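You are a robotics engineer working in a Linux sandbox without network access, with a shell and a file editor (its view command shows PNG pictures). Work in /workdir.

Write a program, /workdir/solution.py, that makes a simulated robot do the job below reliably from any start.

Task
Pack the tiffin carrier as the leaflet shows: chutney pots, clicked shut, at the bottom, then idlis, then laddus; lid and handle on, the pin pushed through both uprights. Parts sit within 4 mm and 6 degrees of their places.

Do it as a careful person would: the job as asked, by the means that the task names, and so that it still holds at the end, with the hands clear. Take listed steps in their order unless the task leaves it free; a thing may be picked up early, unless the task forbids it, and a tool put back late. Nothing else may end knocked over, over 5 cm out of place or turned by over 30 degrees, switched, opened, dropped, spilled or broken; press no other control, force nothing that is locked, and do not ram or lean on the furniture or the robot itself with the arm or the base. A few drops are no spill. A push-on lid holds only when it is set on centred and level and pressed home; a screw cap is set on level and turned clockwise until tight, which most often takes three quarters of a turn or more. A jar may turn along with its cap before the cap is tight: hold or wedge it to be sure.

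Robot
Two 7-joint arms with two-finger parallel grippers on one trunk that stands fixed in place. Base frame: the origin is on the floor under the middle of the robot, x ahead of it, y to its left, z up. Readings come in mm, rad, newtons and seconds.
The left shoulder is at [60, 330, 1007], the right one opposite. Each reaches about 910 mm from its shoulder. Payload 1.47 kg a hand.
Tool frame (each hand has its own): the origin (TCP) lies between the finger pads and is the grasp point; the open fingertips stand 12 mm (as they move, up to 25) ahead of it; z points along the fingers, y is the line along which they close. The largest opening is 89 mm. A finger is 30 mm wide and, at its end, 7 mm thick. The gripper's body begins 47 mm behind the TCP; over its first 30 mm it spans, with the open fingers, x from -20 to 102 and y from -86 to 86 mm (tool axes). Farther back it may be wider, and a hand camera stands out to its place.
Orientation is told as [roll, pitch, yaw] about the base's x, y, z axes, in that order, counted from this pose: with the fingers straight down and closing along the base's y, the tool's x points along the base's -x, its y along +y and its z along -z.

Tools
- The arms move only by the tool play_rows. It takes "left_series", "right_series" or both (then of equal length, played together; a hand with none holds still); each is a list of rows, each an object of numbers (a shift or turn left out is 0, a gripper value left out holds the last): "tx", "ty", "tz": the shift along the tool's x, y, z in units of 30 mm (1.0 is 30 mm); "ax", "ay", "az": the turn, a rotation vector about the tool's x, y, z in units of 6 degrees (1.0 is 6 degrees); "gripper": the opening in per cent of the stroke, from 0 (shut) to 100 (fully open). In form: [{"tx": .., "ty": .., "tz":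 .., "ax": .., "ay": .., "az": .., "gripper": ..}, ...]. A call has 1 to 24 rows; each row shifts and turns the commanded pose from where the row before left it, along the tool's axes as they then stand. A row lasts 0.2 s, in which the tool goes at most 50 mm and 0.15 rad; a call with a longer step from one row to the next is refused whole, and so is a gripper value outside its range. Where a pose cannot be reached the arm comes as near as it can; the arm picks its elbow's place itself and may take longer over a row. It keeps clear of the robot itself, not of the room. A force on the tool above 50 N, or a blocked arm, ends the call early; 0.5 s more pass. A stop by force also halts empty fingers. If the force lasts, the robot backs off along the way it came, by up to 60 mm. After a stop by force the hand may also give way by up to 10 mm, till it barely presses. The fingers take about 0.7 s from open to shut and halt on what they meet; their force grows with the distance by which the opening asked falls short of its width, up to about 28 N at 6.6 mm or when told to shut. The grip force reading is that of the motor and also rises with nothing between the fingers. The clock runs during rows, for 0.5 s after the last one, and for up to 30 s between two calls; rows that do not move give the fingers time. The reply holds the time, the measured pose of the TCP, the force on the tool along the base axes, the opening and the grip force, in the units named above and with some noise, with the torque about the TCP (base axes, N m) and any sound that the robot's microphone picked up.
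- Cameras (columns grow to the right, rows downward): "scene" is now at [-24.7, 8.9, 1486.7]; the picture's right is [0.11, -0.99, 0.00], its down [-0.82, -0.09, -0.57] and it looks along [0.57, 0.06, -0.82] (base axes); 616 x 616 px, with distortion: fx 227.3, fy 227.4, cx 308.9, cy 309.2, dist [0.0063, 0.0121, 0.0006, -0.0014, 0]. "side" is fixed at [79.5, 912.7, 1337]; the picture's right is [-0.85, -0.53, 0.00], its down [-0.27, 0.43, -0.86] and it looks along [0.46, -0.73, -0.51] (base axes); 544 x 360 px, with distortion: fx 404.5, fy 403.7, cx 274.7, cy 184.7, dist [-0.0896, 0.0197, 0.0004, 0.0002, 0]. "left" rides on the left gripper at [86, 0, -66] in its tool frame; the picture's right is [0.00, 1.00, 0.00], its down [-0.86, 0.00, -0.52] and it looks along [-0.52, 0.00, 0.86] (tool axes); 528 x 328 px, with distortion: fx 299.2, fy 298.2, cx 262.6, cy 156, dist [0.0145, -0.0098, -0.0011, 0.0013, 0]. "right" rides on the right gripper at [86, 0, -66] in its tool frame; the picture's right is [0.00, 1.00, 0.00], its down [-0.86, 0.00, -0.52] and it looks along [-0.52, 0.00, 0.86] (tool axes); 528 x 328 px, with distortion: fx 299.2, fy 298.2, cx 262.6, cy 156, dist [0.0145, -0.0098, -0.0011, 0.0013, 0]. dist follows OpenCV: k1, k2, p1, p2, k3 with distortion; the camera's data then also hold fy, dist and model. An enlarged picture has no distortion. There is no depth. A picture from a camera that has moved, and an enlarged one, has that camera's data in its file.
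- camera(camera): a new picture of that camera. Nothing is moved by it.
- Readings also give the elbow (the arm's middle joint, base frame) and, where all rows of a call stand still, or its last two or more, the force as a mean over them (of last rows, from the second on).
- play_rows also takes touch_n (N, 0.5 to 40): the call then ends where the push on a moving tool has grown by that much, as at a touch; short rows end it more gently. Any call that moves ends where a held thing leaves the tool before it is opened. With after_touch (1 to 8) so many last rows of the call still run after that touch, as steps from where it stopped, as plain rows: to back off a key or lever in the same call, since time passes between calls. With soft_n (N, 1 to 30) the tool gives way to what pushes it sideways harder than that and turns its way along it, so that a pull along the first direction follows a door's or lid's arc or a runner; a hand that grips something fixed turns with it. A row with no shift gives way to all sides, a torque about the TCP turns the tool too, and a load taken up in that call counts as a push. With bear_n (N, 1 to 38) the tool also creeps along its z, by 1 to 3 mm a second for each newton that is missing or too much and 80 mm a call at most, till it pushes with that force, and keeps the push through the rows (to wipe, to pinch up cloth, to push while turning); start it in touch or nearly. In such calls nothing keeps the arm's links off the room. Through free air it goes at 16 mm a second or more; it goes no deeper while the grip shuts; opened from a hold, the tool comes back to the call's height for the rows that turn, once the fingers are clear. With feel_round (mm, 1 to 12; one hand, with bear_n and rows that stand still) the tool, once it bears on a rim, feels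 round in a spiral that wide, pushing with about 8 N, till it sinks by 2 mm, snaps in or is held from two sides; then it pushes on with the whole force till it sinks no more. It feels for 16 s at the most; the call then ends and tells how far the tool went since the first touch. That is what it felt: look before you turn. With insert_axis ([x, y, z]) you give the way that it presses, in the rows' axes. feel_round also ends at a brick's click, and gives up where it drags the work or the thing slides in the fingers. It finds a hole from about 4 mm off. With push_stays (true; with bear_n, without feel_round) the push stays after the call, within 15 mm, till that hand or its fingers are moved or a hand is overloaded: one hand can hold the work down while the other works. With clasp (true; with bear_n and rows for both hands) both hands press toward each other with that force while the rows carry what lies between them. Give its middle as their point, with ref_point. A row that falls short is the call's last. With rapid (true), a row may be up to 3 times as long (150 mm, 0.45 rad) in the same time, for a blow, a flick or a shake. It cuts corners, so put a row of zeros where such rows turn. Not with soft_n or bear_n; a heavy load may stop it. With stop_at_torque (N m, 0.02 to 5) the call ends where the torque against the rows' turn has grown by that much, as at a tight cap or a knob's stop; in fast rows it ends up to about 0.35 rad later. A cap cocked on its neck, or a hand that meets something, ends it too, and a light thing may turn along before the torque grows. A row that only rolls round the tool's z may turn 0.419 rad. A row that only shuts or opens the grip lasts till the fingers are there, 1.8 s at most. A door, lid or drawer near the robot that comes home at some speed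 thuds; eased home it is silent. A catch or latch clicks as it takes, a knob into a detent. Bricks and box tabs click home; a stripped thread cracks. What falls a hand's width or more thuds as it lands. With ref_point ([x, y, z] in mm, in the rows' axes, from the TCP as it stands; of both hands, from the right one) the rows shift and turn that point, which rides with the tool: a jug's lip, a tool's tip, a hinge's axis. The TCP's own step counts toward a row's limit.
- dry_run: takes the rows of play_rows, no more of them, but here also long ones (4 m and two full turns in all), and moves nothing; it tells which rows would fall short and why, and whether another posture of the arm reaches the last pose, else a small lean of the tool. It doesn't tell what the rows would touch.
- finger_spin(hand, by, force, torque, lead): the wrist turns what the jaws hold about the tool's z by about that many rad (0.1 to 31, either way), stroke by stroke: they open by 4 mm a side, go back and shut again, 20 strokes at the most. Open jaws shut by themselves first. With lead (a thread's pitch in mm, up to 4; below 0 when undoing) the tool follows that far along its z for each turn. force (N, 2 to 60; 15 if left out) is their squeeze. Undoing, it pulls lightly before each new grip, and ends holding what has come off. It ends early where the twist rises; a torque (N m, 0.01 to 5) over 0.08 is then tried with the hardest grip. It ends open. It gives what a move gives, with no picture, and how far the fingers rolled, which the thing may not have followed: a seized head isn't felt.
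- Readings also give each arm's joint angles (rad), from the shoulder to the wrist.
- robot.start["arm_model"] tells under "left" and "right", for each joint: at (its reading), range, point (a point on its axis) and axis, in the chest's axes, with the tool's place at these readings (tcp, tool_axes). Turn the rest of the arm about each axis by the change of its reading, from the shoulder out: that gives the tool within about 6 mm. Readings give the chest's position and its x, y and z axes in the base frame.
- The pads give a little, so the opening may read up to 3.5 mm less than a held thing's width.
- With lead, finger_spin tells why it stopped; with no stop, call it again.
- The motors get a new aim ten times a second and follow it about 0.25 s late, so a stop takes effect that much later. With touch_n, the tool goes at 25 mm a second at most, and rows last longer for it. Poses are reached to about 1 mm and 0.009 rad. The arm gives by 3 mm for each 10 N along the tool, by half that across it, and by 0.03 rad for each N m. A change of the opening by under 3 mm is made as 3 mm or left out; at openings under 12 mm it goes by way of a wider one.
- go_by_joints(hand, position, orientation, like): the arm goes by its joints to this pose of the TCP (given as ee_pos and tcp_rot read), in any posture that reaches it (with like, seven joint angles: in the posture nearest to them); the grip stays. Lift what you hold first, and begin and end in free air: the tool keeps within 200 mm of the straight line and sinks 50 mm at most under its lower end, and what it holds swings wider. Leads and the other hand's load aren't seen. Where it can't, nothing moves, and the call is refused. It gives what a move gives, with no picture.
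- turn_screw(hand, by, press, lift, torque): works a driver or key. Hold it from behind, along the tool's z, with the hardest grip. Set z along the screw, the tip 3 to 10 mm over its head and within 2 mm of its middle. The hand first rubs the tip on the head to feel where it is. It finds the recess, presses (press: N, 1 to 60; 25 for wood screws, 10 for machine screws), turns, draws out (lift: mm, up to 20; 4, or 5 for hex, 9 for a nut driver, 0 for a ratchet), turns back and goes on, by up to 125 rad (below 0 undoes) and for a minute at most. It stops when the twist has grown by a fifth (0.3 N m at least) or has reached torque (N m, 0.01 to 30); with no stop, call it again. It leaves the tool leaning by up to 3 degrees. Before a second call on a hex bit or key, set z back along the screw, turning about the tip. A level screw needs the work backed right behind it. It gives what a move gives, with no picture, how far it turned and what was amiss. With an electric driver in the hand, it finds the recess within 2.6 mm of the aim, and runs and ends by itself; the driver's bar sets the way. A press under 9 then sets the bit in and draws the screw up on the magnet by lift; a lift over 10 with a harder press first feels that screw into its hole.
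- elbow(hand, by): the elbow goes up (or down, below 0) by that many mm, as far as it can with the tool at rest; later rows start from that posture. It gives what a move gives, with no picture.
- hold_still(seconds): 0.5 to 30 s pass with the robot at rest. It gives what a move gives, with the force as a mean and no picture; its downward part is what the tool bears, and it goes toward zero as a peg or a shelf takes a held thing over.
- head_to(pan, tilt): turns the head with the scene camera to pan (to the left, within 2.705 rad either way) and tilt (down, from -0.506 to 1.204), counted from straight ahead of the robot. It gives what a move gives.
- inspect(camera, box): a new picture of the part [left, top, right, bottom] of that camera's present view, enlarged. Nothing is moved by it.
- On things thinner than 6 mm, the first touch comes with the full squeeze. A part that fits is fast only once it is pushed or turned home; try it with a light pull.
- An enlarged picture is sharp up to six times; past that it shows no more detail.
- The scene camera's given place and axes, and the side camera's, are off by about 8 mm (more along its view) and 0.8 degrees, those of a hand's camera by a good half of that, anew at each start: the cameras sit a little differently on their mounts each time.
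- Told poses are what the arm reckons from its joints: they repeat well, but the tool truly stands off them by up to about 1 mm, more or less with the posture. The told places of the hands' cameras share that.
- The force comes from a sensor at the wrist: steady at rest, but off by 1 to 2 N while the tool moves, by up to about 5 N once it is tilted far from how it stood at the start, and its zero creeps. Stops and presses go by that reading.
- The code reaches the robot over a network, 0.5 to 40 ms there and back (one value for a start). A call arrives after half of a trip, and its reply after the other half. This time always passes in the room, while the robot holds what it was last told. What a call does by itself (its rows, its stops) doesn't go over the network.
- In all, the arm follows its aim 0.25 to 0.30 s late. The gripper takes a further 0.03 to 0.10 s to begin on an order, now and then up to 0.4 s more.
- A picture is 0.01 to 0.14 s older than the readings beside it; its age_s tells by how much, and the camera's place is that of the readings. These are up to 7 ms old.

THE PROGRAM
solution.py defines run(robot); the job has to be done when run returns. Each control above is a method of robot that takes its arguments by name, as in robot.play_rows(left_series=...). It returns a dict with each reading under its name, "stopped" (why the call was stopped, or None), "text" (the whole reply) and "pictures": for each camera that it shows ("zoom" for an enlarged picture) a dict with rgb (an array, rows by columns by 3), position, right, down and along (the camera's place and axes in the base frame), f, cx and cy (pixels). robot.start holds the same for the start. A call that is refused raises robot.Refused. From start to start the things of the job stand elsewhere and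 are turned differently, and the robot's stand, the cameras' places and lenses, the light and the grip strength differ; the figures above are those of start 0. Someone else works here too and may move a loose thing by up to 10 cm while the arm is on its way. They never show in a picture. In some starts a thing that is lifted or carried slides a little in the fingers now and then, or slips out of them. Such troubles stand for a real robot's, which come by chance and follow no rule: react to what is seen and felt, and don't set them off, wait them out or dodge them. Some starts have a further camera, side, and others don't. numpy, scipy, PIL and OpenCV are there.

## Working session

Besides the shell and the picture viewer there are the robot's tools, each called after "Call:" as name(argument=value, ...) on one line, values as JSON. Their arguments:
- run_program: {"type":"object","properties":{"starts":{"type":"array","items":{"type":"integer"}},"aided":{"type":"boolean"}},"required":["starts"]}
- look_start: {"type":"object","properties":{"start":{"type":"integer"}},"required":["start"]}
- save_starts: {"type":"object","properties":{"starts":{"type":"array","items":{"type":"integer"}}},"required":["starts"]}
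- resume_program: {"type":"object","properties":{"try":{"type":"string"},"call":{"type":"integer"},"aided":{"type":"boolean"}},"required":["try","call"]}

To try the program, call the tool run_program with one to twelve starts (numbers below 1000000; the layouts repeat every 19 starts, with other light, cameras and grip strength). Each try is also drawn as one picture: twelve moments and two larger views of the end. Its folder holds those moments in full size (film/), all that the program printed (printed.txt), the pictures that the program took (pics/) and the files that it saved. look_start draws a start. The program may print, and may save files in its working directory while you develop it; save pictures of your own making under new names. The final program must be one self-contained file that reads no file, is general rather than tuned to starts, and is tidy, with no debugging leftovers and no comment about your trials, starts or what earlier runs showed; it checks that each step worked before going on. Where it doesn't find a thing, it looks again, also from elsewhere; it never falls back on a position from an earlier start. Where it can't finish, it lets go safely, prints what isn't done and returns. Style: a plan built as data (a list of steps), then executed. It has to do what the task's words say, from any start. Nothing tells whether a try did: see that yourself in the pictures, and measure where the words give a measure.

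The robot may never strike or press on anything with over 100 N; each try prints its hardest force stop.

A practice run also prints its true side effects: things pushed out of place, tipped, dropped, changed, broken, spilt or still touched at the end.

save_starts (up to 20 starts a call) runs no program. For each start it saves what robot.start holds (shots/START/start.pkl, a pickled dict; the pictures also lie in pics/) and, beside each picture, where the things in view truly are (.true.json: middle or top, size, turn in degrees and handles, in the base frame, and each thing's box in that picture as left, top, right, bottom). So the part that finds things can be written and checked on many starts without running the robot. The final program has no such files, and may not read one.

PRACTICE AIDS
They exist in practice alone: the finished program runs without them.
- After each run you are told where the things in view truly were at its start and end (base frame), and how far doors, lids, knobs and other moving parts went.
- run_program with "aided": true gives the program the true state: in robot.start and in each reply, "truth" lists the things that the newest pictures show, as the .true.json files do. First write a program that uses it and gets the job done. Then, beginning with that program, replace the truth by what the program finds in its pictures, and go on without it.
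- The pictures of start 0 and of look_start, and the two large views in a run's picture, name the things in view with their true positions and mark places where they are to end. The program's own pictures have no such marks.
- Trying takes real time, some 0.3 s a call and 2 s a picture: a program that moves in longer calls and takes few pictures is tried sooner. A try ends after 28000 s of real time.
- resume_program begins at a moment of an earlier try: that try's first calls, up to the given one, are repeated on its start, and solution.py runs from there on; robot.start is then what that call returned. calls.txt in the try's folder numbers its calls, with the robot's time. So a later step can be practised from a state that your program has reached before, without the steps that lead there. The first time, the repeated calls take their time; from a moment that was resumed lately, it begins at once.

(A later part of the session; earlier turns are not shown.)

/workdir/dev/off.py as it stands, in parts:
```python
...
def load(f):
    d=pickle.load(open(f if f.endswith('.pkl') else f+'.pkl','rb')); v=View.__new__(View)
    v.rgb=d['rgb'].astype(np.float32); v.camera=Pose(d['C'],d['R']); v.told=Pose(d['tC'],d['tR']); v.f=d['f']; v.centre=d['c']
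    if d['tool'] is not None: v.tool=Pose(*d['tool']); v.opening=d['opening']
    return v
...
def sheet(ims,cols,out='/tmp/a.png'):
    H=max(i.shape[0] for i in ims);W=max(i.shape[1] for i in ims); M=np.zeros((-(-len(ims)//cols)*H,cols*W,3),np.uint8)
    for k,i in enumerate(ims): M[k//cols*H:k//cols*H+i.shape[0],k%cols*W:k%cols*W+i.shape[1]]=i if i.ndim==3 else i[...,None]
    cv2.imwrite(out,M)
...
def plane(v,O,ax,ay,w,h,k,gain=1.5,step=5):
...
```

```bash
cd /workdir; sed -n '44,70p' runs/014_start0/log.txt | cut -c1-200; cat > /tmp/m.py <<'E'
exec(open('/workdir/dev/off.py').read())
v=load('/workdir/runs/014_start0/back'); T=v.tool
a=plane(v,T([-59,0,0]),T.R@[0,1,0],T.R@[0,0,1],(-70,70),(-150,-40),5,1.2,10)
v=load('/workdir/runs/013_start25/idli'); b=np.clip(v.rgb[:,:,::-1]*1.3,0,255).astype(np.uint8)
v=load('/workdir/runs/013_start34/idli'); c=np.clip(v.rgb[:,:,::-1]*1.3,0,255).astype(np.uint8)
sheet([a,np.vstack([b,c])],2)
E
python3 /tmp/m.py
```

```text
44 inspect {'camera': 'side', 'box': [0, 0, 544, 360]}
45 play_rows l 1 {} t 76.6 [576.7, 69.7, 969.9] [86.   0.1  0.3] F [0.1, 0.3, 0.0] w 22.1 0.1 q [ 17  22  12  89  -4  70 -65] 
46 play_rows l 14 {} t 80.0 [634.6, 126.8, 970.0] [178.    0.1   0. ] F [0.0, 0.0, 0.1] w 30.0 0.1 q [22 28 -3 79  1 73 17] 
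47 play_rows l 1 {} t 81.5 [635.1, 126.9, 943.0] [177.9   0.1  -0.1] F [-0.1, 0.3, -0.1] w 30.0 0.1 q [22 29 -3 82  1 69 17] 
48 play_rows l 9 {'touch_n': 4} t 84.7 [634.6, 127.9, 910.7] [177.9   0.1  -0.1] F [0.0, 0.0, 0.1] w 30.0 0.1 q [22 30 -3 86  1 64 16] 
49 play_rows l 1 {} t 85.8 [635.3, 127.1, 910.7] [178.    0.1   0. ] F [0.9, -1.6, 0.2] w 2.9 25.4 q [22 30 -3 86  1 64 17] 
50 play_rows l 1 {} t 86.5 [635.2, 126.4, 913.6] [177.9  -0.1  -0.7] F [-0.3, 0.0, -6.4] w 2.9 25.6 q [22 30 -3 85  1 65 17] 
51 inspect {'camera': 'side', 'box': [0, 0, 544, 360]}
52 play_rows l 7 {} t 88.5 [590.2, 111.9, 919.4] [-169.8   -0.2    0. ] F [-0.2, 0.1, -6.3] w 2.9 25.0 q [26 22 -4 96  2 62 32] 
53 inspect {'camera': 'side', 'box': [0, 0, 544, 360]}
54 play_rows l 1 {} t 89.3 [589.7, 109.8, 914.7] [-169.8   -0.1    0. ] F [-0.1, 0.0, -6.4] w 2.9 25.2 q [26 22 -4 96  2 61 32] 
55 play_rows l 1 {'touch_n': 6} t 90.0 [588.5, 111.4, 911.8] [-169.8   -0.1    0.3] F [-0.1, 0.6, -4.6] w 2.9 25.5 q [26 22 -4 97  2 61 31] 
56 play_rows l 1 {} t 91.2 [588.6, 111.9, 910.8] [-170.     0.     0.2] F [-0.1, -0.1, 0.0] w 30.0 0.0 q [26 22 -4 97  2 61 31] 
57 play_rows l 2 {} t 92.1 [588.8, 111.2, 983.9] [-170.    -0.1    0.2] F [0.2, 0.4, -0.3] w 30.0 0.1 q [25 19 -4 89  1 71 32] 
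58 play_rows l 1 {} t 92.9 [589.2, 111.0, 986.0] [-170.     0.     0.2] F [0.1, 0.3, -0.1] w 30.0 0.1 q [25 19 -4 89  1 72 32] 
59 play_rows l 9 {} t 95.2 [450.2, 340.6, 1049.2] [179.9   0.   -0.1] F [-0.2, -0.1, 0.4] w 30.0 0.2 q [ 17 -18 -16 121  -5  76   3] 
60 inspect {'camera': 'side', 'box': [0, 0, 544, 360]}
61 inspect {'camera': 'side', 'box': [0, 0, 544, 360]}
62 play_rows r 1 {} t 96.0 [420.1, -340.6, 1049.7] [179.7  -0.3  -0.3] F [0.1, -0.3, 0.3] w 48.4 0.1 q [ -1 -23   0 126   0  78  -1] 
63 play_rows r 14 {} t 99.4 [734.9, -89.4, 860.0] [-164.2    9.8    0.1] F [0.0, -0.1, 0.9] w 57.1 0.1 q [15 49  8 65 -9 56  8] 
64 play_rows r 2 {} t 100.3 [734.5, -89.3, 795.1] [-164.2    9.8    0.1] F [0.2, 0.0, 0.7] w 57.1 0.1 q [15 54  8 68 -9 49  9] 
65 play_rows r 7 {'touch_n': 4} t 102.3 [735.0, -88.8, 770.8] [-164.2    9.9    0. ] F [0.2, -0.2, 0.3] w 57.1 0.0 q [15 56  8 68 -9 47  9] 
66 play_rows r 1 {} t 103.2 [735.0, -88.8, 770.8] [-164.3    9.9   -0.5] F [0.3, -0.1, 0.2] w 50.4 0.0 q [15 56  8 68 -9 46  8] 
67 play_rows r 1 {} t 104.5 [735.0, -88.9, 770.9] [-164.3   10.    -0.4] F [0.3, -0.2, 0.6] w 47.5 0.6 q [15 56  8 68 -9 46  8] 
68 play_rows r 1 {} t 105.8 [735.0, -88.9, 770.9] [-164.3   10.    -0.4] F [0.0, -0.1, 0.4] w 50.4 0.1 q [15 56  8 68 -9 46  8] 
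69 play_rows r 1 {} t 106.7 [735.1, -88.8, 771.3] [-164.3   10.    -0.5] F [-0.6, -0.4, 2.3] w 44.9 21.8 q [15 56  8 68 -9 46  8] 
70 play_rows r 2 {} t 107.5 [734.7, -89.4, 815.5] [-164.3   10.1   -0.5] F [0.6, 0.0, 0.3] w 45.6 0.5 q [14 52  8 68 -8 50  8] ['stopped in row 2 (right hand): the held thing left the tool; the comman
```

View /tmp/a.png

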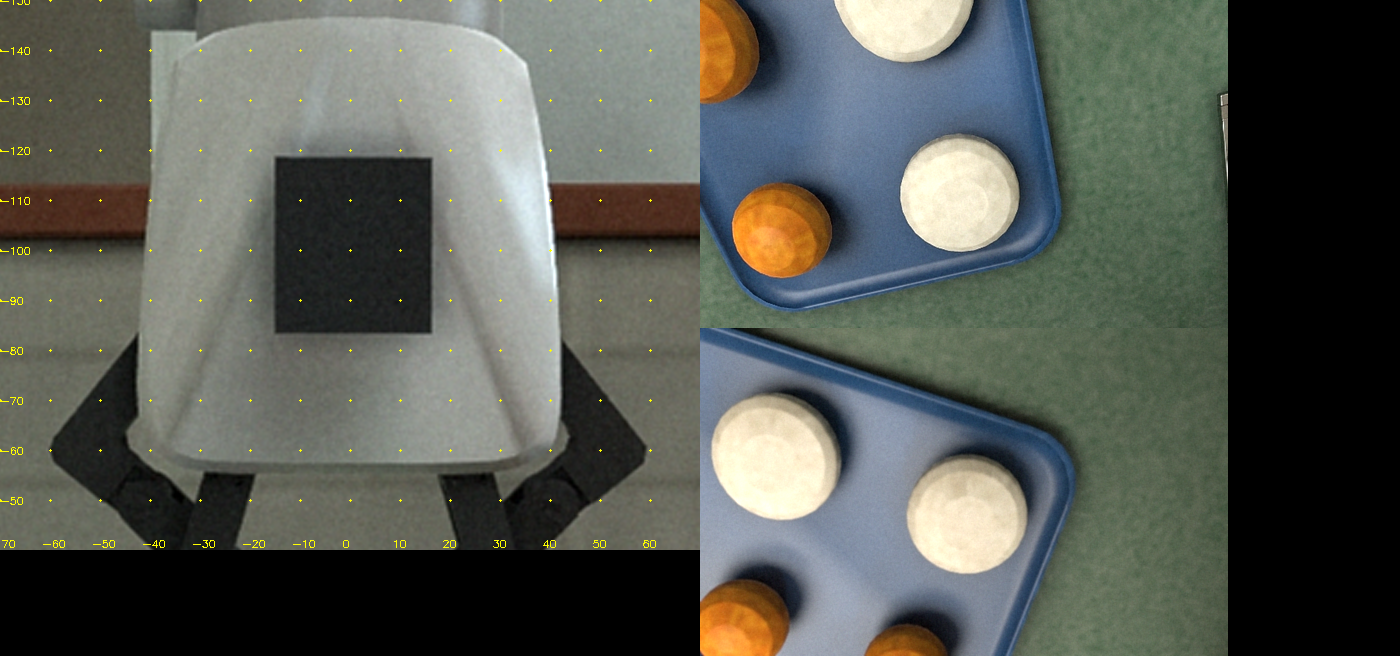

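```bash
cd /workdir; ls; ls dev src runs; wc -l src/*.py dev/*.py; cat src/a_base.py
```

```text
dev
pics
runs
shots
solution.py
src
start0
dev:
base.py
cal1.py
dbg.py
e1.py
e2.py
e3.py
e4.py
mont.py
off.py
x10.py
x5.py
x6.py
x7.py
x8.py
x9.py
xlib.py

runs:
002_start0
003_start0
004_start0
005_start0
006_start0
007_start0
008_start0
009_start0
010_start0
011_start0
012_start20
012_start22
012_start23
012_start27
013_start20
013_start23
013_start25
013_start27
013_start30
013_start32
013_start34
013_start35
013_start36
014_start0

src:
a_base.py
  415 src/a_base.py
   69 dev/base.py
   55 dev/cal1.py
   22 dev/dbg.py
   14 dev/e1.py
   22 dev/e2.py
   39 dev/e3.py
   32 dev/e4.py
   15 dev/mont.py
   44 dev/off.py
   50 dev/x10.py
   42 dev/x5.py
   27 dev/x6.py
   37 dev/x7.py
   13 dev/x8.py
   36 dev/x9.py
   17 dev/xlib.py
  949 total
"""Packs a tiffin carrier as its leaflet shows.

The head camera surveys the table, the hand cameras (calibrated on the table's speckle) measure
each part, and a list of steps is carried out, each checked by sight and by touch.
Units are mm, degrees and newtons, in the robot's base frame unless something else is said.
"""
import itertools
from dataclasses import dataclass, field

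import cv2
import numpy as np
from scipy.optimize import least_squares
from scipy.spatial.transform import Rotation


class Trouble(Exception):
    """A step did not go as it should."""


# ---------------------------------------------------------------- geometry

UP = np.array([0.0, 0.0, 1.0])
FINGERS_DOWN = np.diag([-1.0, 1.0, -1.0])


def wrap(angle, period=360.0):
    return (angle + period / 2) % period - period / 2


def heading(angle):
    return np.array([np.cos(np.radians(angle)), np.sin(np.radians(angle)), 0.0])


def bearing(vector):
    return np.degrees(np.arctan2(vector[1], vector[0]))


def unit(vector):
    return vector / np.linalg.norm(vector, axis=-1, keepdims=True)


def apart(a, b):
    """Distance between two places as seen from above."""
    return float(np.hypot(a[0] - b[0], a[1] - b[1]))


def turned(yaw=0.0, pitch=0.0, roll=0.0):
    return Rotation.from_euler("xyz", [roll, pitch, yaw], degrees=True).as_matrix()


@dataclass
class Pose:
    """A place p and axes R (columns). `a * b` chains poses, `a(points)` carries points over."""
    p: np.ndarray
    R: np.ndarray = field(default_factory=lambda: np.eye(3))

    def __post_init__(self):
        self.p = np.array(self.p, float)

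    def __mul__(self, other):
        return Pose(self.p + self.R @ other.p, self.R @ other.R)

    def __call__(self, points):
        return self.p + np.asarray(points, float) @ self.R.T

    def inverse(self):
        return Pose(-self.R.T @ self.p, self.R.T)

    def shifted(self, by):
        return Pose(self.p + by, self.R)

    def raised(self, by):
        return self.shifted(by * UP)

    def angle_to(self, other):
        return np.degrees(Rotation.from_matrix(self.R.T @ other.R).magnitude())

    @property
    def yaw(self):
        return bearing(self.R[:, 0])

    @property
    def tilt(self):
        return np.degrees(np.arccos(min(1.0, abs(self.R[2, 2]))))


def standing(place, yaw=0.0):
    """Pose of a thing that stands upright."""
    return Pose(place, turned(yaw))


def tool_pose(place, yaw, lean=0.0, roll=0.0):
    """Fingers down and turned by yaw; a positive lean lifts the hand camera."""
    return Pose(place, turned(yaw, lean, roll) @ FINGERS_DOWN)


def tool_angles(pose):
    """Yaw, lean and roll of a tool pose."""
    return Rotation.from_matrix(pose.R @ FINGERS_DOWN).as_euler("xyz", degrees=True)[::-1]


# ---------------------------------------------------------------- the hand and the arm

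STROKE = 88.9
LENS = np.array([86.0, 0.0, -66.0])            # the hand camera in the tool frame
GAZE = np.array([-0.517, 0.0, 0.856])
UPPER_ARM, FOREARM, FOREARM_CRANK = 297.7, 351.2, 12.75
WRIST_BACK, WRIST_SIDE = 247.0, 76.0


def tip_ahead(opening):
    """How far the fingertips stand ahead of the TCP; the fingers swing on 55 mm links."""
    return np.sqrt(55.0 ** 2 - (opening / 2 - 9.0) ** 2) - 30.0


def viewpoint(target, distance, yaw, lean):
    """The tool pose whose camera looks at target from that distance."""
    pose = tool_pose(target, yaw, lean)
    return pose.shifted(-pose.R @ (LENS + distance * GAZE))


class Arm:
    """One arm: what it can reach, and its moves."""

    def __init__(self, robot, readings, side):
        self.robot, self.readings, self.side = robot, readings, side
        model = robot.start["arm_model"][side]
        chest = Pose(readings["chest position"], np.array(readings["chest axes"]).T)
        self.shoulder = chest(model["point"][1])
        self.sense = np.sign(model["axis"][6][2])
        self.aim = self.pose
        self.opening = self.width

    def reading(self, name):
        return np.array(self.readings[f"{self.side}_{name}"], float)

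    @property
    def pose(self):
        roll, pitch, yaw = np.degrees(self.reading("tcp_rot"))
        return tool_pose(self.reading("ee_pos"), yaw, pitch, roll)

    @property
    def width(self):
        return float(self.reading("width"))

    @property
    def squeeze(self):
        return float(self.reading("gripper_force"))

    def twist(self, pose):
        """The tool's yaw counted from the middle of the last joint's range."""
        return wrap(tool_angles(pose)[0] - bearing(pose.p - self.shoulder) - 180.0)

    def slack(self, pose):
        """How easily the arm reaches a pose with its elbow up: below 0 it does not."""
        z = pose.R[:, 2]
        hub = pose.p - WRIST_BACK * z - self.shoulder
        out = unit(hub * [1, 1, 0])
        ahead = unit(out - (out @ z) * z)
        wrist = hub - WRIST_SIDE * ahead
        span = np.linalg.norm(wrist)
        stretch = UPPER_ARM + FOREARM - span - 8.0
        fold = span - 175.0
        if min(stretch, fold) < 0:
            return min(stretch, fold)
        corner = np.arccos((span ** 2 + FOREARM ** 2 - UPPER_ARM ** 2) / (2 * span * FOREARM))
        slope = np.arcsin(wrist[2] / span) - corner - np.radians(FOREARM_CRANK)
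        forearm = np.cos(slope) * out + np.sin(slope) * UP
        bend = np.degrees(np.arctan2(forearm @ ahead, forearm @ z))
        skew = np.degrees(np.arctan2(forearm @ np.cross(z, ahead), abs(forearm @ ahead) + 0.2))
        last = np.degrees(np.arctan2(pose.R[:, 0] @ np.cross(z, ahead), pose.R[:, 0] @ ahead))
        return min(stretch, fold, 2 * (bend - 8.0), 2 * (45.0 - abs(skew)),
                   2 * (158.0 - abs(last) - 0.5 * abs(skew)))

    def between(self, start, goal, parts, twist=None):
        """Poses along the straight way, turning so that the last joint stays within its range."""
        first, last = tool_angles(start), tool_angles(goal)
        twist = self.twist(start) if twist is None else twist
        swing = wrap(bearing(goal.p - self.shoulder) - bearing(start.p - self.shoulder))
        turn = self.twist(goal) - twist + swing
        change = np.array([turn, last[1] - first[1], last[2] - first[2]])
        fractions = parts(np.linalg.norm(goal.p - start.p), np.linalg.norm(change))
        return [tool_pose(start.p + s * (goal.p - start.p), *(first + s * change)) for s in fractions]

    def call(self, control, **arguments):
        reply = getattr(self.robot, control)(**arguments)
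        self.readings.update(reply)
        return reply

    def play(self, rows, **options):
        return self.call("play_rows", **{f"{self.side}_series": rows}, **options)

    def follow(self, poses, opening=None, **options):
        """Goes through the poses, one a row. Returns why it stopped early, or None."""
        for first in range(0, len(poses), 24):
            batch, rows = poses[first:first + 24], []
            for before, after in zip([self.aim] + batch, batch):
                step = before.inverse() * after
                turn = Rotation.from_matrix(step.R).as_rotvec(degrees=True)
                values = map(float, [*(step.p / 30.0), *(turn / 6.0)])
                rows.append(dict(zip(("tx", "ty", "tz", "ax", "ay", "az"), values)))
            if opening is not None:
                rows[0]["gripper"] = float(np.clip(100.0 * opening / STROKE, 0, 100))
                self.opening = opening
            stopped = self.play(rows, **options)["stopped"]
            goal, now = batch[-1], self.pose
            off, askew = np.linalg.norm(now.p - goal.p), now.angle_to(goal)
            drift = Rotation.from_matrix(goal.R.T @ now.R).as_rotvec()
            trust = 1.0 if askew > 1.0 else 0.35
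            self.aim = Pose(now.p, goal.R @ Rotation.from_rotvec(trust * drift).as_matrix())
            if stopped or ((off > 8.0 or askew > 3.0) and "bear_n" not in options):
                return stopped or "the arm fell short"
        return None

    def line(self, goal, speed=200.0, opening=None, **options):
        """Goes straight to a pose, starting and ending gently. Returns why it stopped, or None."""
        def eased(distance, angle):
            count = int(np.ceil(max(distance / (0.2 * speed), angle / min(7.8, speed / 18.0), 1.0)))
            steps = np.ones(count) if count < 3 else np.array([0.4, 0.8] + [1.0] * (count - 2) + [0.8, 0.4])
            return np.cumsum(steps) / steps.sum()

        joint = self.sense * np.degrees(self.reading("joint angles")[6])
        twist = joint + wrap(self.twist(self.aim) - joint)
        return self.follow(self.between(self.aim, goal, eased, twist), opening, **options)

    def go(self, goal, speed=200.0, opening=None, **options):
        """A straight move that is expected to meet nothing."""
        stopped = self.line(goal, speed, opening, **options)
        if stopped:
            raise Trouble(f"the {self.side} hand was stopped on its way: {stopped}")

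    def tuck(self):
        """Brings the elbow back up where it has swung out."""
        for _ in range(3):
            across = np.cross(UP, unit((self.pose([0, 0, -WRIST_BACK]) - self.shoulder) * [1, 1, 0]))
            if abs(across @ (self.reading("elbow") - self.shoulder)) < 70.0:
                return
            self.call("elbow", hand=self.side, by=100.0)
            self.aim = self.pose

    def grip(self, opening):
        self.opening = opening
        return self.play([{"gripper": float(np.clip(100.0 * opening / STROKE, 0, 100))}])

    def force(self):
        """The mean force on the tool at rest."""
        self.call("hold_still", seconds=0.5)
        return self.reading("force")


# ---------------------------------------------------------------- pictures

class View:
    """An undistorted picture with its camera's pose (x right, y down, z along)."""

    def __init__(self, picture, mounting=None):
        u, _, v = np.linalg.svd(np.array([picture["right"], picture["down"], picture["along"]], float).T)
        self.told = Pose(picture["position"], u @ v)
        self.camera = self.told * mounting if mounting else self.told
        self.f, self.centre = picture["f"], np.array([picture["cx"], picture["cy"]])
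        self.rgb = np.asarray(picture["rgb"], np.float32)

    def pixels(self, points):
        local = (np.asarray(points, float) - self.camera.p) @ self.camera.R
        return self.centre + self.f * local[..., :2] / np.maximum(local[..., 2:], 1.0)

    def on_plane(self, pixels, z):
        """Where the rays through these pixels meet the level plane at height z."""
        flat = (np.asarray(pixels, float) - self.centre) / self.f
        rays = np.concatenate([flat, np.ones_like(flat[..., :1])], -1) @ self.camera.R.T
        return self.camera.p + rays * (z - self.camera.p[2]) / rays[..., 2:]

    def from_above(self, chart, z):
        """The picture redrawn on a chart, true for what lies at height z; black where unseen."""
        where = self.pixels(chart.grid(z)).astype(np.float32)
        grain = chart.scale * self.f / np.linalg.norm(self.camera.p - chart.place(np.array(chart.shape[::-1]) / 2, z))
        source = cv2.GaussianBlur(self.rgb, (0, 0), 0.4 * grain) if grain > 1.3 else self.rgb
        return cv2.remap(source, where[..., 0], where[..., 1], cv2.INTER_LINEAR)


class Chart:
    """A grid over the table: columns run along x, rows along y."""

    def __init__(self, low, high, scale):
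        self.low, self.scale = np.array(low[:2], float), scale
        self.shape = tuple(np.ceil((np.array(high[:2]) - self.low) / scale).astype(int)[::-1])

    @staticmethod
    def around(place, radius, scale):
        return Chart(np.array(place[:2]) - radius, np.array(place[:2]) + radius, scale)

    def place(self, cell, z):
        flat = self.low + self.scale * np.asarray(cell, float)
        return np.concatenate([flat, np.full_like(flat[..., :1], z)], -1)

    def cell(self, place):
        return (np.asarray(place, float)[..., :2] - self.low) / self.scale

    def grid(self, z):
        return self.place(np.dstack(np.meshgrid(np.arange(self.shape[1]), np.arange(self.shape[0]))), z)


def disc_kernel(radius):
    size = 2 * int(round(radius)) + 1
    return cv2.getStructuringElement(cv2.MORPH_ELLIPSE, (size, size))


def greenish(image):
    """Where a picture shows the table's green."""
    red, green, blue = np.moveaxis(cv2.GaussianBlur(image, (0, 0), 1.0), -1, 0)
    return (green > 1.08 * red) & (green > 0.98 * blue) & (blue > 0.55 * green) & (green > 18)


# ---------------------------------------------------------------- calibration

def speckle(view, chart, z):
    """The table's fine texture from above, and where it is seen."""
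    image = view.from_above(chart, z)
    seen = cv2.morphologyEx(greenish(image).astype(np.uint8), cv2.MORPH_CLOSE, disc_kernel(1))
    seen = cv2.erode(seen, disc_kernel(3)).astype(np.float32)
    light = np.log(image.sum(-1) + 3.0) * seen

    def mean(sigma):
        return cv2.GaussianBlur(light, (0, 0), sigma) / (cv2.GaussianBlur(seen, (0, 0), sigma) + 1e-3)

    return np.clip(mean(0.9) - mean(4.0), -0.05, 0.05) * seen, seen


def same_spots(first, second, reach, half=22):
    """Pairs of chart cells at which two speckle images show the same patch."""
    pairs, edge = [], half + reach
    for row, column in itertools.product(*(range(edge, n - edge, 32) for n in first[0].shape)):
        patch = np.s_[row - half:row + half + 1, column - half:column + half + 1]
        if min(first[1][patch].mean(), second[1][patch].mean()) < 0.9:
            continue
        field_ = second[0][row - edge:row + edge + 1, column - edge:column + edge + 1]
        match = cv2.matchTemplate(field_, first[0][patch], cv2.TM_CCOEFF_NORMED)
        _, best, _, (u, v) = cv2.minMaxLoc(match)
        if best > 0.35 and 0 < min(u, v) and max(u, v) < 2 * reach:
            below = np.array([match[v, u - 1], match[v - 1, u]])
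            above = np.array([match[v, u + 1], match[v + 1, u]])
            peak = np.array([u, v]) + 0.5 * (below - above) / (below - 2 * best + above)
            pairs.append([[column, row], peak - reach + [column, row]])
    return np.array(pairs, float).reshape(-1, 2, 2)


def nudge(values, lever):
    """A small pose change from six numbers in mm: a shift, and a turn as felt at that lever."""
    return Pose(values[:3], Rotation.from_rotvec(np.asarray(values[3:6]) / lever).as_matrix())


def calibrate(views, target):
    """How a hand camera sits on its mount, and the table's height, from views of one spot."""
    chart, guess = Chart.around(target, 230.0, 1.15), np.zeros(7)

    def apply(values):
        for view in views:
            view.camera = view.told * nudge(values, 300.0)
        return target[2] + values[6]

    def misfit(values):
        z = apply(values)
        gaps = [(a.on_plane(here, z) - b.on_plane(there, z))[:, :2].ravel() for a, b, here, there in links]
        return np.concatenate(gaps + [values / 10.0])

    for reach in (26, 4):
        height, links = apply(guess), []
        textures = [speckle(view, chart, height) for view in views]
        for i, j in itertools.combinations(range(len(views)), 2):
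            spots = chart.place(same_spots(textures[i], textures[j], reach), height)
            if len(spots) > 3:
                links.append((views[i], views[j], views[i].pixels(spots[:, 0]), views[j].pixels(spots[:, 1])))
        if len(links) < len(views):
            raise Trouble("too little of the table was seen to calibrate a hand camera")
        for scale in (3.0, 0.7):
            guess = least_squares(misfit, guess, loss="cauchy", f_scale=scale).x
    if np.median(np.abs(misfit(guess))) > 0.8:
        raise Trouble("the views of the table do not agree")
    return nudge(guess, 300.0), apply(guess)


class Eyes:
    """Takes enlarged pictures and corrects their camera's pose."""

    def __init__(self, robot):
        self.robot = robot
        self.lenses = robot.start["pictures"]
        self.mounting = {}

    def take(self, camera, box=None):
        rows, columns = self.lenses[camera]["rgb"].shape[:2]
        box = [0, 0, columns, rows] if box is None else [int(round(side)) for side in box]
        reply = self.robot.inspect(camera=camera, box=box)
        return View(reply["pictures"]["zoom"], self.mounting.get(camera))

    def frame_on(self, camera, where, points):
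        """A picture that just holds the points, by the camera that stands at that pose."""
        lens = self.lenses[camera]
        size = np.array(lens["rgb"].shape[1::-1], float)
        local = where.inverse()(points)
        spots = np.array([lens["cx"], lens["cy"]]) + lens["f"] * local[:, :2] / np.maximum(local[:, 2:], 1.0)
        low, high = np.clip(spots.min(0), 0, size), np.clip(spots.max(0), 0, size)
        half = size * np.clip(((high - low) / size).max(), 1 / 6, 1.0) / 2
        middle = np.clip((low + high) / 2, half, size - half)
        return self.take(camera, [*(middle - half), *(middle + half)])

    def hand_camera(self, arm):
        """The pose of an arm's camera now."""
        axes = np.column_stack([[0.0, 1.0, 0.0], np.cross(GAZE, [0.0, 1.0, 0.0]), GAZE])
        return arm.pose * Pose(LENS, axes) * self.mounting.get(arm.side, Pose([0, 0, 0]))

    def by_hand(self, arm, points=None):
        view = self.take(arm.side) if points is None else self.frame_on(arm.side, self.hand_camera(arm), points)
        view.tool, view.opening = arm.pose, arm.width
        return view
```

```bash
cd /workdir; cat dev/dbg.py dev/off.py dev/xlib.py dev/x10.py dev/mont.py
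```

```text
# ======== development only ========
import pickle,time,sys
np.set_printoptions(precision=1,suppress=True,linewidth=170)
def dump(name,v):
    cv2.imwrite(name+'.jpg',v.rgb[:,:,::-1].astype(np.uint8))
    pickle.dump(dict(rgb=v.rgb.astype(np.uint8),C=v.camera.p,R=v.camera.R,tC=v.told.p,tR=v.told.R,f=v.f,c=v.centre,tool=(v.tool.p,v.tool.R) if hasattr(v,'tool') else None,opening=getattr(v,'opening',None)),open(name+'.pkl','wb'))
def ball(P,r): return np.array(P,float)+r*np.vstack([np.eye(3),-np.eye(3)])
class Spy:
    def __init__(s,r): s.r=r; s.start=r.start; s.Refused=r.Refused; s.n=0; s.log=open('log.txt','w'); s.truth=None
    def __getattr__(s,name):
        def f(**k):
            s.n+=1; r=getattr(s.r,name)(**k)
            if 'truth' in r: s.truth=r['truth']
            t=[l for l in r['text'].split('\n') if not l.startswith(('left_','right_','chest','head','t:','left joints','right joints'))]
            h='left' if 'left_series' in k or k.get('hand')=='left' else 'right' if 'right_series' in k or k.get('hand')=='right' else None
            o={a:b for a,b in k.items() if 'series' not in a}
            if h: print(s.n,name,h[0],len(k.get(h+'_series',[])),o,'t',r['t'],r[h+'_ee_pos'],np.degrees(r[h+'_tcp_rot'])[::-1],'F',r[h+'_force'],'w',r[h+'_width'],r[h+'_gripper_force'],'q',np.degrees(r[h+'_joint angles']).round().astype(int),t or '',file=s.log,flush=True)
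            elif name=='hold_still': print(s.n,name,r['left_force'],r['right_force'],t or '',file=s.log,flush=True)
            else: print(s.n,name,o,file=s.log,flush=True)
            return r
        return f
import sys,pickle,glob,json; sys.path.insert(0,'/workdir')
exec(''.join(open(f).read() for f in sorted(glob.glob('/workdir/src/*.py')))+open('/workdir/dev/dbg.py').read())
def load(f):
    d=pickle.load(open(f if f.endswith('.pkl') else f+'.pkl','rb')); v=View.__new__(View)
    v.rgb=d['rgb'].astype(np.float32); v.camera=Pose(d['C'],d['R']); v.told=Pose(d['tC'],d['tR']); v.f=d['f']; v.centre=d['c']
    if d['tool'] is not None: v.tool=Pose(*d['tool']); v.opening=d['opening']
    return v
def startview(i,c):
    p=pickle.load(open(f'/workdir/shots/{i}/start.pkl','rb'))['pictures'][c]
    K=np.array([[p['f'],0,p['cx']],[0,p['fy'],p['cy']],[0,0,1]]); K2=K.copy(); K2[1,1]=p['f']
    return View(dict(p,rgb=cv2.undistort(p['rgb'],K,p['dist'],None,K2)))
def draw(v,lines,k=2,gain=1.0,col=(0,255,255)):
    im=cv2.resize(np.clip(v.rgb[:,:,::-1]*gain,0,255).astype(np.uint8),None,fx=k,fy=k,interpolation=cv2.INTER_CUBIC)
    for P in lines:
        for q in (v.pixels(np.atleast_2d(P))+.5)*k-.5:
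            if abs(q).max()<1e4: cv2.circle(im,tuple(int(a) for a in (q*16).round()),10,col,-1,cv2.LINE_AA,4)
    return im
def sheet(ims,cols,out='/tmp/a.png'):
    H=max(i.shape[0] for i in ims);W=max(i.shape[1] for i in ims); M=np.zeros((-(-len(ims)//cols)*H,cols*W,3),np.uint8)
    for k,i in enumerate(ims): M[k//cols*H:k//cols*H+i.shape[0],k%cols*W:k%cols*W+i.shape[1]]=i if i.ndim==3 else i[...,None]
    cv2.imwrite(out,M)
def label(im,t):
    im=np.ascontiguousarray(im); cv2.putText(im,str(t),(3,14),0,0.5,(0,255,255),1); return im
def gradn(v,P,Tn,sig=0.8):
    if not hasattr(v,'_g'):
        L=cv2.GaussianBlur(np.log(v.rgb+10),(0,0),sig); v._g=(cv2.Sobel(L,-1,1,0)/8,cv2.Sobel(L,-1,0,1)/8)
    a=v.pixels(P); t=v.pixels(P+Tn)-a; t/=np.linalg.norm(t,axis=-1,keepdims=True); a=a.astype(np.float32)
    gx,gy=(cv2.remap(g,a[...,0],a[...,1],cv2.INTER_LINEAR) for g in v._g)
    return np.sqrt(((gx*t[...,1:]-gy*t[...,:1])**2).mean(-1))
def rzmap(vs,c,rs,zs):
    th=np.radians(np.arange(0,360,3)); out=np.zeros((len(zs),len(rs)))
    for i,z in enumerate(zs):
        P=np.stack([c[0]+np.outer(rs,np.cos(th)),c[1]+np.outer(rs,np.sin(th)),np.full((len(rs),len(th)),z)],-1); T=np.stack([-np.sin(th),np.cos(th),0*th],-1)*.1
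        out[i]=sum(np.tanh(gradn(v,P,T)/.05).mean(1) for v in vs)/len(vs)
    return out
def plane(v,O,ax,ay,w,h,k,gain=1.5,step=5):
    O,ax,ay=map(np.array,(O,ax,ay)); U,V=np.meshgrid(np.arange(w[0],w[1],1/k),np.arange(h[0],h[1],1/k))
    uv=v.pixels(O+U[...,None]*ax+V[...,None]*ay).astype(np.float32)
    im=np.clip(cv2.remap(v.rgb,uv[...,0],uv[...,1],cv2.INTER_CUBIC)[:,:,::-1]*gain,0,255).astype(np.uint8).copy()
    for a in range(int(np.ceil(w[0]/step))*step,int(w[1]),step):
        x=int((a-w[0])*k); cv2.putText(im,str(a),(x-8,im.shape[0]-3),0,.35,(0,255,255))
        for b in range(int(np.ceil(h[0]/step))*step,int(h[1]),step): cv2.circle(im,(x,int((b-h[0])*k)),1,(0,255,255),-1)
    for b in range(int(np.ceil(h[0]/step))*step,int(h[1]),step): cv2.putText(im,str(b),(0,int((b-h[0])*k)+4),0,.35,(0,255,255))
    return im
class X:
    def __init__(s,robot):
        np.set_printoptions(precision=1,suppress=True,linewidth=150)
        s.robot=Spy(robot); s.rd=dict(robot.start); s.L=Arm(s.robot,s.rd,'left'); s.R=Arm(s.robot,s.rd,'right'); s.E=Eyes(s.robot) if 'left' in robot.start['pictures'] and 'scene' in robot.start['pictures'] else None
    def rep(s,a,t,st=''):
        txt=[l for l in s.rd['text'].split('\n') if 'sound' in l.lower() or 'click' in l.lower() or 'heard' in l.lower()]
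        print(t,s.robot.n,a.pose.p,'aim',a.aim.p-a.pose.p,'F',a.reading('force'),'w',a.width,a.squeeze,(st or '')[:40],txt or '')
    def over(s,a,g,h=985,opening=None):
        a.go(Pose([*a.aim.p[:2],max(h,a.aim.p[2])],a.aim.R)); a.go(Pose([*g.p[:2],h],g.R),opening=opening); a.tuck()
    def down(s,a,g,slow=25,n=4,t='down'):
        a.go(g.raised(slow)); st=a.line(g,speed=25,touch_n=n); s.rep(a,t,st); return st
    def truth(s,*names):
        s.robot.inspect(camera='scene',box=[230,220,450,350])
        for t in s.robot.truth or []:
            if any(n in t['name'] for n in names): print('   ',t['name'][-8:],t['centre'],t['yaw'],t['tilt'],t['foot_top_z'])
    def pic(s,a,name,box=None):
        v=View(s.robot.inspect(camera=a.side,box=box or [0,0,528,328])['pictures']['zoom']); v.tool,v.opening=a.pose,a.width; dump(name,v)
def run(robot):
    x=X(robot); L,R=x.L,x.R; robot=x.robot
    def where(name,near=None):
        robot.inspect(camera='side',box=[0,0,544,360]); t=[t for t in robot.truth if name in t['name'].split()]
        if near is not None: t=[min(t,key=lambda t:np.linalg.norm(np.array(t['centre'])-near))]
        print('  *',name,[(a['centre'],a['yaw'],a['tilt'],a['foot_top_z']) for a in t]); return np.array([*t[0]['centre'][:2],740.]),wrap(t[0]['yaw']+90,180)-90
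    R.go(R.aim.raised(40)); R.go(tool_pose([400,-340,1200],90)); R.go(tool_pose([450,-150,1000],90),opening=48)
    L.go(tool_pose([450,300,1100],270)); L.go(viewpoint([450,-150,1100],300,270,-59)); v=View(robot.inspect(camera='left',box=[114,60,414,246])['pictures']['zoom'],Pose([4.4,-5.5,1.8])); v.tool=R.pose; dump('back',v)
    L.go(tool_pose([450,300,1050],180)); R.go(tool_pose([420,-340,1050],180))
    F,fy=np.array([632,66,740.]),-94
    def tin(T,ty,level,F,fy,off=0):
        az=180+wrap(ty+90-180,180); g=tool_pose(np.array([*T,740])+57.3*heading(az)+[0,0,48],az-90)
        x.over(L,g,h=880,opening=30); x.down(L,g,slow=30); L.grip(0)
        L.go(L.aim.raised(60)); az=180+wrap(fy+90-180,180)
        p=tool_pose(F+57.3*heading(az)+[off,0,52+44*level],az-90); L.go(Pose([L.aim.p[0]-60,L.aim.p[1],980],L.aim.R))
        x.over(L,p,h=980)
        x.down(L,Pose([*p.p[:2],max(915,p.p[2]+16)],p.R),slow=50,n=3,t='tips'); x.down(L,p.raised(-5),slow=17,n=5,t='seat')
        L.grip(22); x.over(L,p,h=970); where('tin',F+[0,0,28+44*level])
    tin([532,516],103,0,F,fy); tin([700,453],-94,1,F,fy,1.5)
    F,fy=where('frame'); fy=-90+wrap(fy+90,180)
    g=tool_pose(F-62*heading(fy)+[0,0,172],fy-90); x.over(L,g,h=970,opening=30); x.down(L,g,slow=30); L.grip(0); x.rep(L,'upright')
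    rel=standing(F,fy).inverse()*g; L.go(g.raised(4),speed=30); x.rep(L,'lift'); print(L.reading('moment')*100); where('frame')
    g=standing([600,50,740],-80)*rel; L.go(g.raised(4),speed=60); x.rep(L,'moved'); where('frame'); x.down(L,g.raised(-1),slow=4,n=6); L.grip(30); x.over(L,g); L.go(tool_pose([450,340,1050],180))
    F,fy=where('frame'); fy=-90+wrap(fy+90,180); where('tin',F+[0,0,72])
    def food(P,size,k,az,lean,plean,level,r,tipz):
        w=size; off=lambda y,l: tool_pose([0,0,0],y,l)([0,0,-(tip_ahead(w)-7)])+[0,0,tipz+7]-1.5*heading(y+180)
        g=tool_pose(np.array([*P,744])+off(196,plean),196,plean); x.over(R,g,h=860,opening=size+9); x.down(R,g,slow=25)
        ask=size-0.8
        for _ in range(4):
            R.grip(ask+3.2); R.grip(ask); print('   ask',round(ask,1),R.width,R.squeeze)
            if R.squeeze>2.4: break
            ask-=np.clip((3.2-R.squeeze)/k,0.4,1.0)
        R.go(R.aim.raised(50)); yaw=fy+az+180; p=tool_pose(F+r*heading(fy+az)+[0,0,8+44*level]+off(yaw,lean),yaw,lean)
        R.go(Pose([R.aim.p[0]-70,R.aim.p[1]-20,965],R.aim.R)); x.over(R,p,h=965); x.pic(R,f'food{level}_{az}'); x.down(R,p.raised(-1),slow=45,n=2.5,t='seat'); R.grip(R.width+5); x.over(R,p,h=965); print('  want',(F+r*heading(fy+az))[:2])
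    for P,az,lean,pl in (([739,-88],90,0,10),([760,-162],210,5,12),([782,-236],330,5,15)): food(P,48,1.3,az,lean,pl,1,29.3,4)
    x.over(R,tool_pose([450,-300,0],180)); where('idli'); F,fy=where('frame'); fy=-90+wrap(fy+90,180)
    tin([727,236],-114,2,F,fy); L.go(tool_pose([450,340,1050],180))
    for P,az,lean,pl in (([670,-113],90,0,0),([690,-182],210,0,0),([710,-251],330,0,8)): food(P,38,3.5,az,lean,pl,2,24,9)
    x.over(R,tool_pose([450,-300,0],180)); where('laddu'); F,fy=where('frame'); fy=-90+wrap(fy+90,180)
    g=tool_pose([482,-44,740+11.5+tip_ahead(48)],fy+270); x.over(R,g,h=965,opening=66); x.down(R,g,slow=15); R.grip(0); x.rep(R,'lid')
    p=tool_pose(F+[0,0,137+11.5+tip_ahead(48)],fy+270); x.over(R,p,h=975); x.pic(R,'lid_hover'); x.down(R,p.raised(-6),slow=52,n=4,t='seat'); R.grip(60); x.over(R,p); where('lid')
    g=tool_pose([455,-383,740+50+8],172); x.over(R,g,opening=40); x.down(R,g,slow=40); R.grip(0); x.rep(R,'handle')
    F,fy=where('frame'); fy=-90+wrap(fy+90,180)
    p=tool_pose(F+[0,0,156+58],fy+180); x.over(R,p,h=1000); x.pic(R,'handle_hover'); x.down(R,p.raised(-5),slow=35,n=4,t='seat'); R.grip(45); x.over(R,p,h=1020); where('handle')
    d=heading(101); K=np.array([496,-232,756])-74.5*d; g=tool_pose(K+[0,0,12],101); x.over(R,g,h=1020,opening=36); x.down(R,g,slow=25); R.grip(0); x.rep(R,'pin'); R.go(R.aim.raised(40))
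    F,fy=where('frame'); fy=-90+wrap(fy+90,180); at=lambda s: tool_pose(F+s*heading(fy)+[0,0,162.5+12],fy+180)
    R.go(at(240)); x.pic(R,'pin_hover'); where('pin')
    L.go(tool_pose([420,200,1020],180,30)); g=viewpoint(F+80*heading(fy)+[0,0,162],280,165,75); print('slack',L.slack(g))
    x.rep(R,'in',R.line(at(83),speed=25,touch_n=2.5)); R.grip(36); R.go(R.aim.raised(60)); where('pin'); where('frame')
    x.over(R,tool_pose(F-[60,0,0],180,10),h=1040); x.pic(R,'end')
import sys,cv2,numpy as np
# mont.py out cols scale [r] files...
out,cols,sc=sys.argv[1],int(sys.argv[2]),float(sys.argv[3]); fs=sys.argv[4:]
rot=False
if fs[0]=='r': rot=True; fs=fs[1:]
ims=[]
for f in fs:
    im=cv2.imread(f)
    if rot: im=im[::-1,::-1].copy()
    im=cv2.resize(im,None,fx=sc,fy=sc,interpolation=cv2.INTER_CUBIC if sc>=1 else cv2.INTER_AREA)
    cv2.putText(im,'/'.join(f.split('/')[-1:]),(3,12),0,0.45,(0,255,255),1); ims.append(im)
H=max(i.shape[0] for i in ims);W=max(i.shape[1] for i in ims)
rows=-(-len(ims)//cols); M=np.zeros((rows*H,cols*W,3),np.uint8)
for k,i in enumerate(ims): M[k//cols*H:k//cols*H+i.shape[0],k%cols*W:k%cols*W+i.shape[1]]=i
cv2.imwrite(out,M)
```

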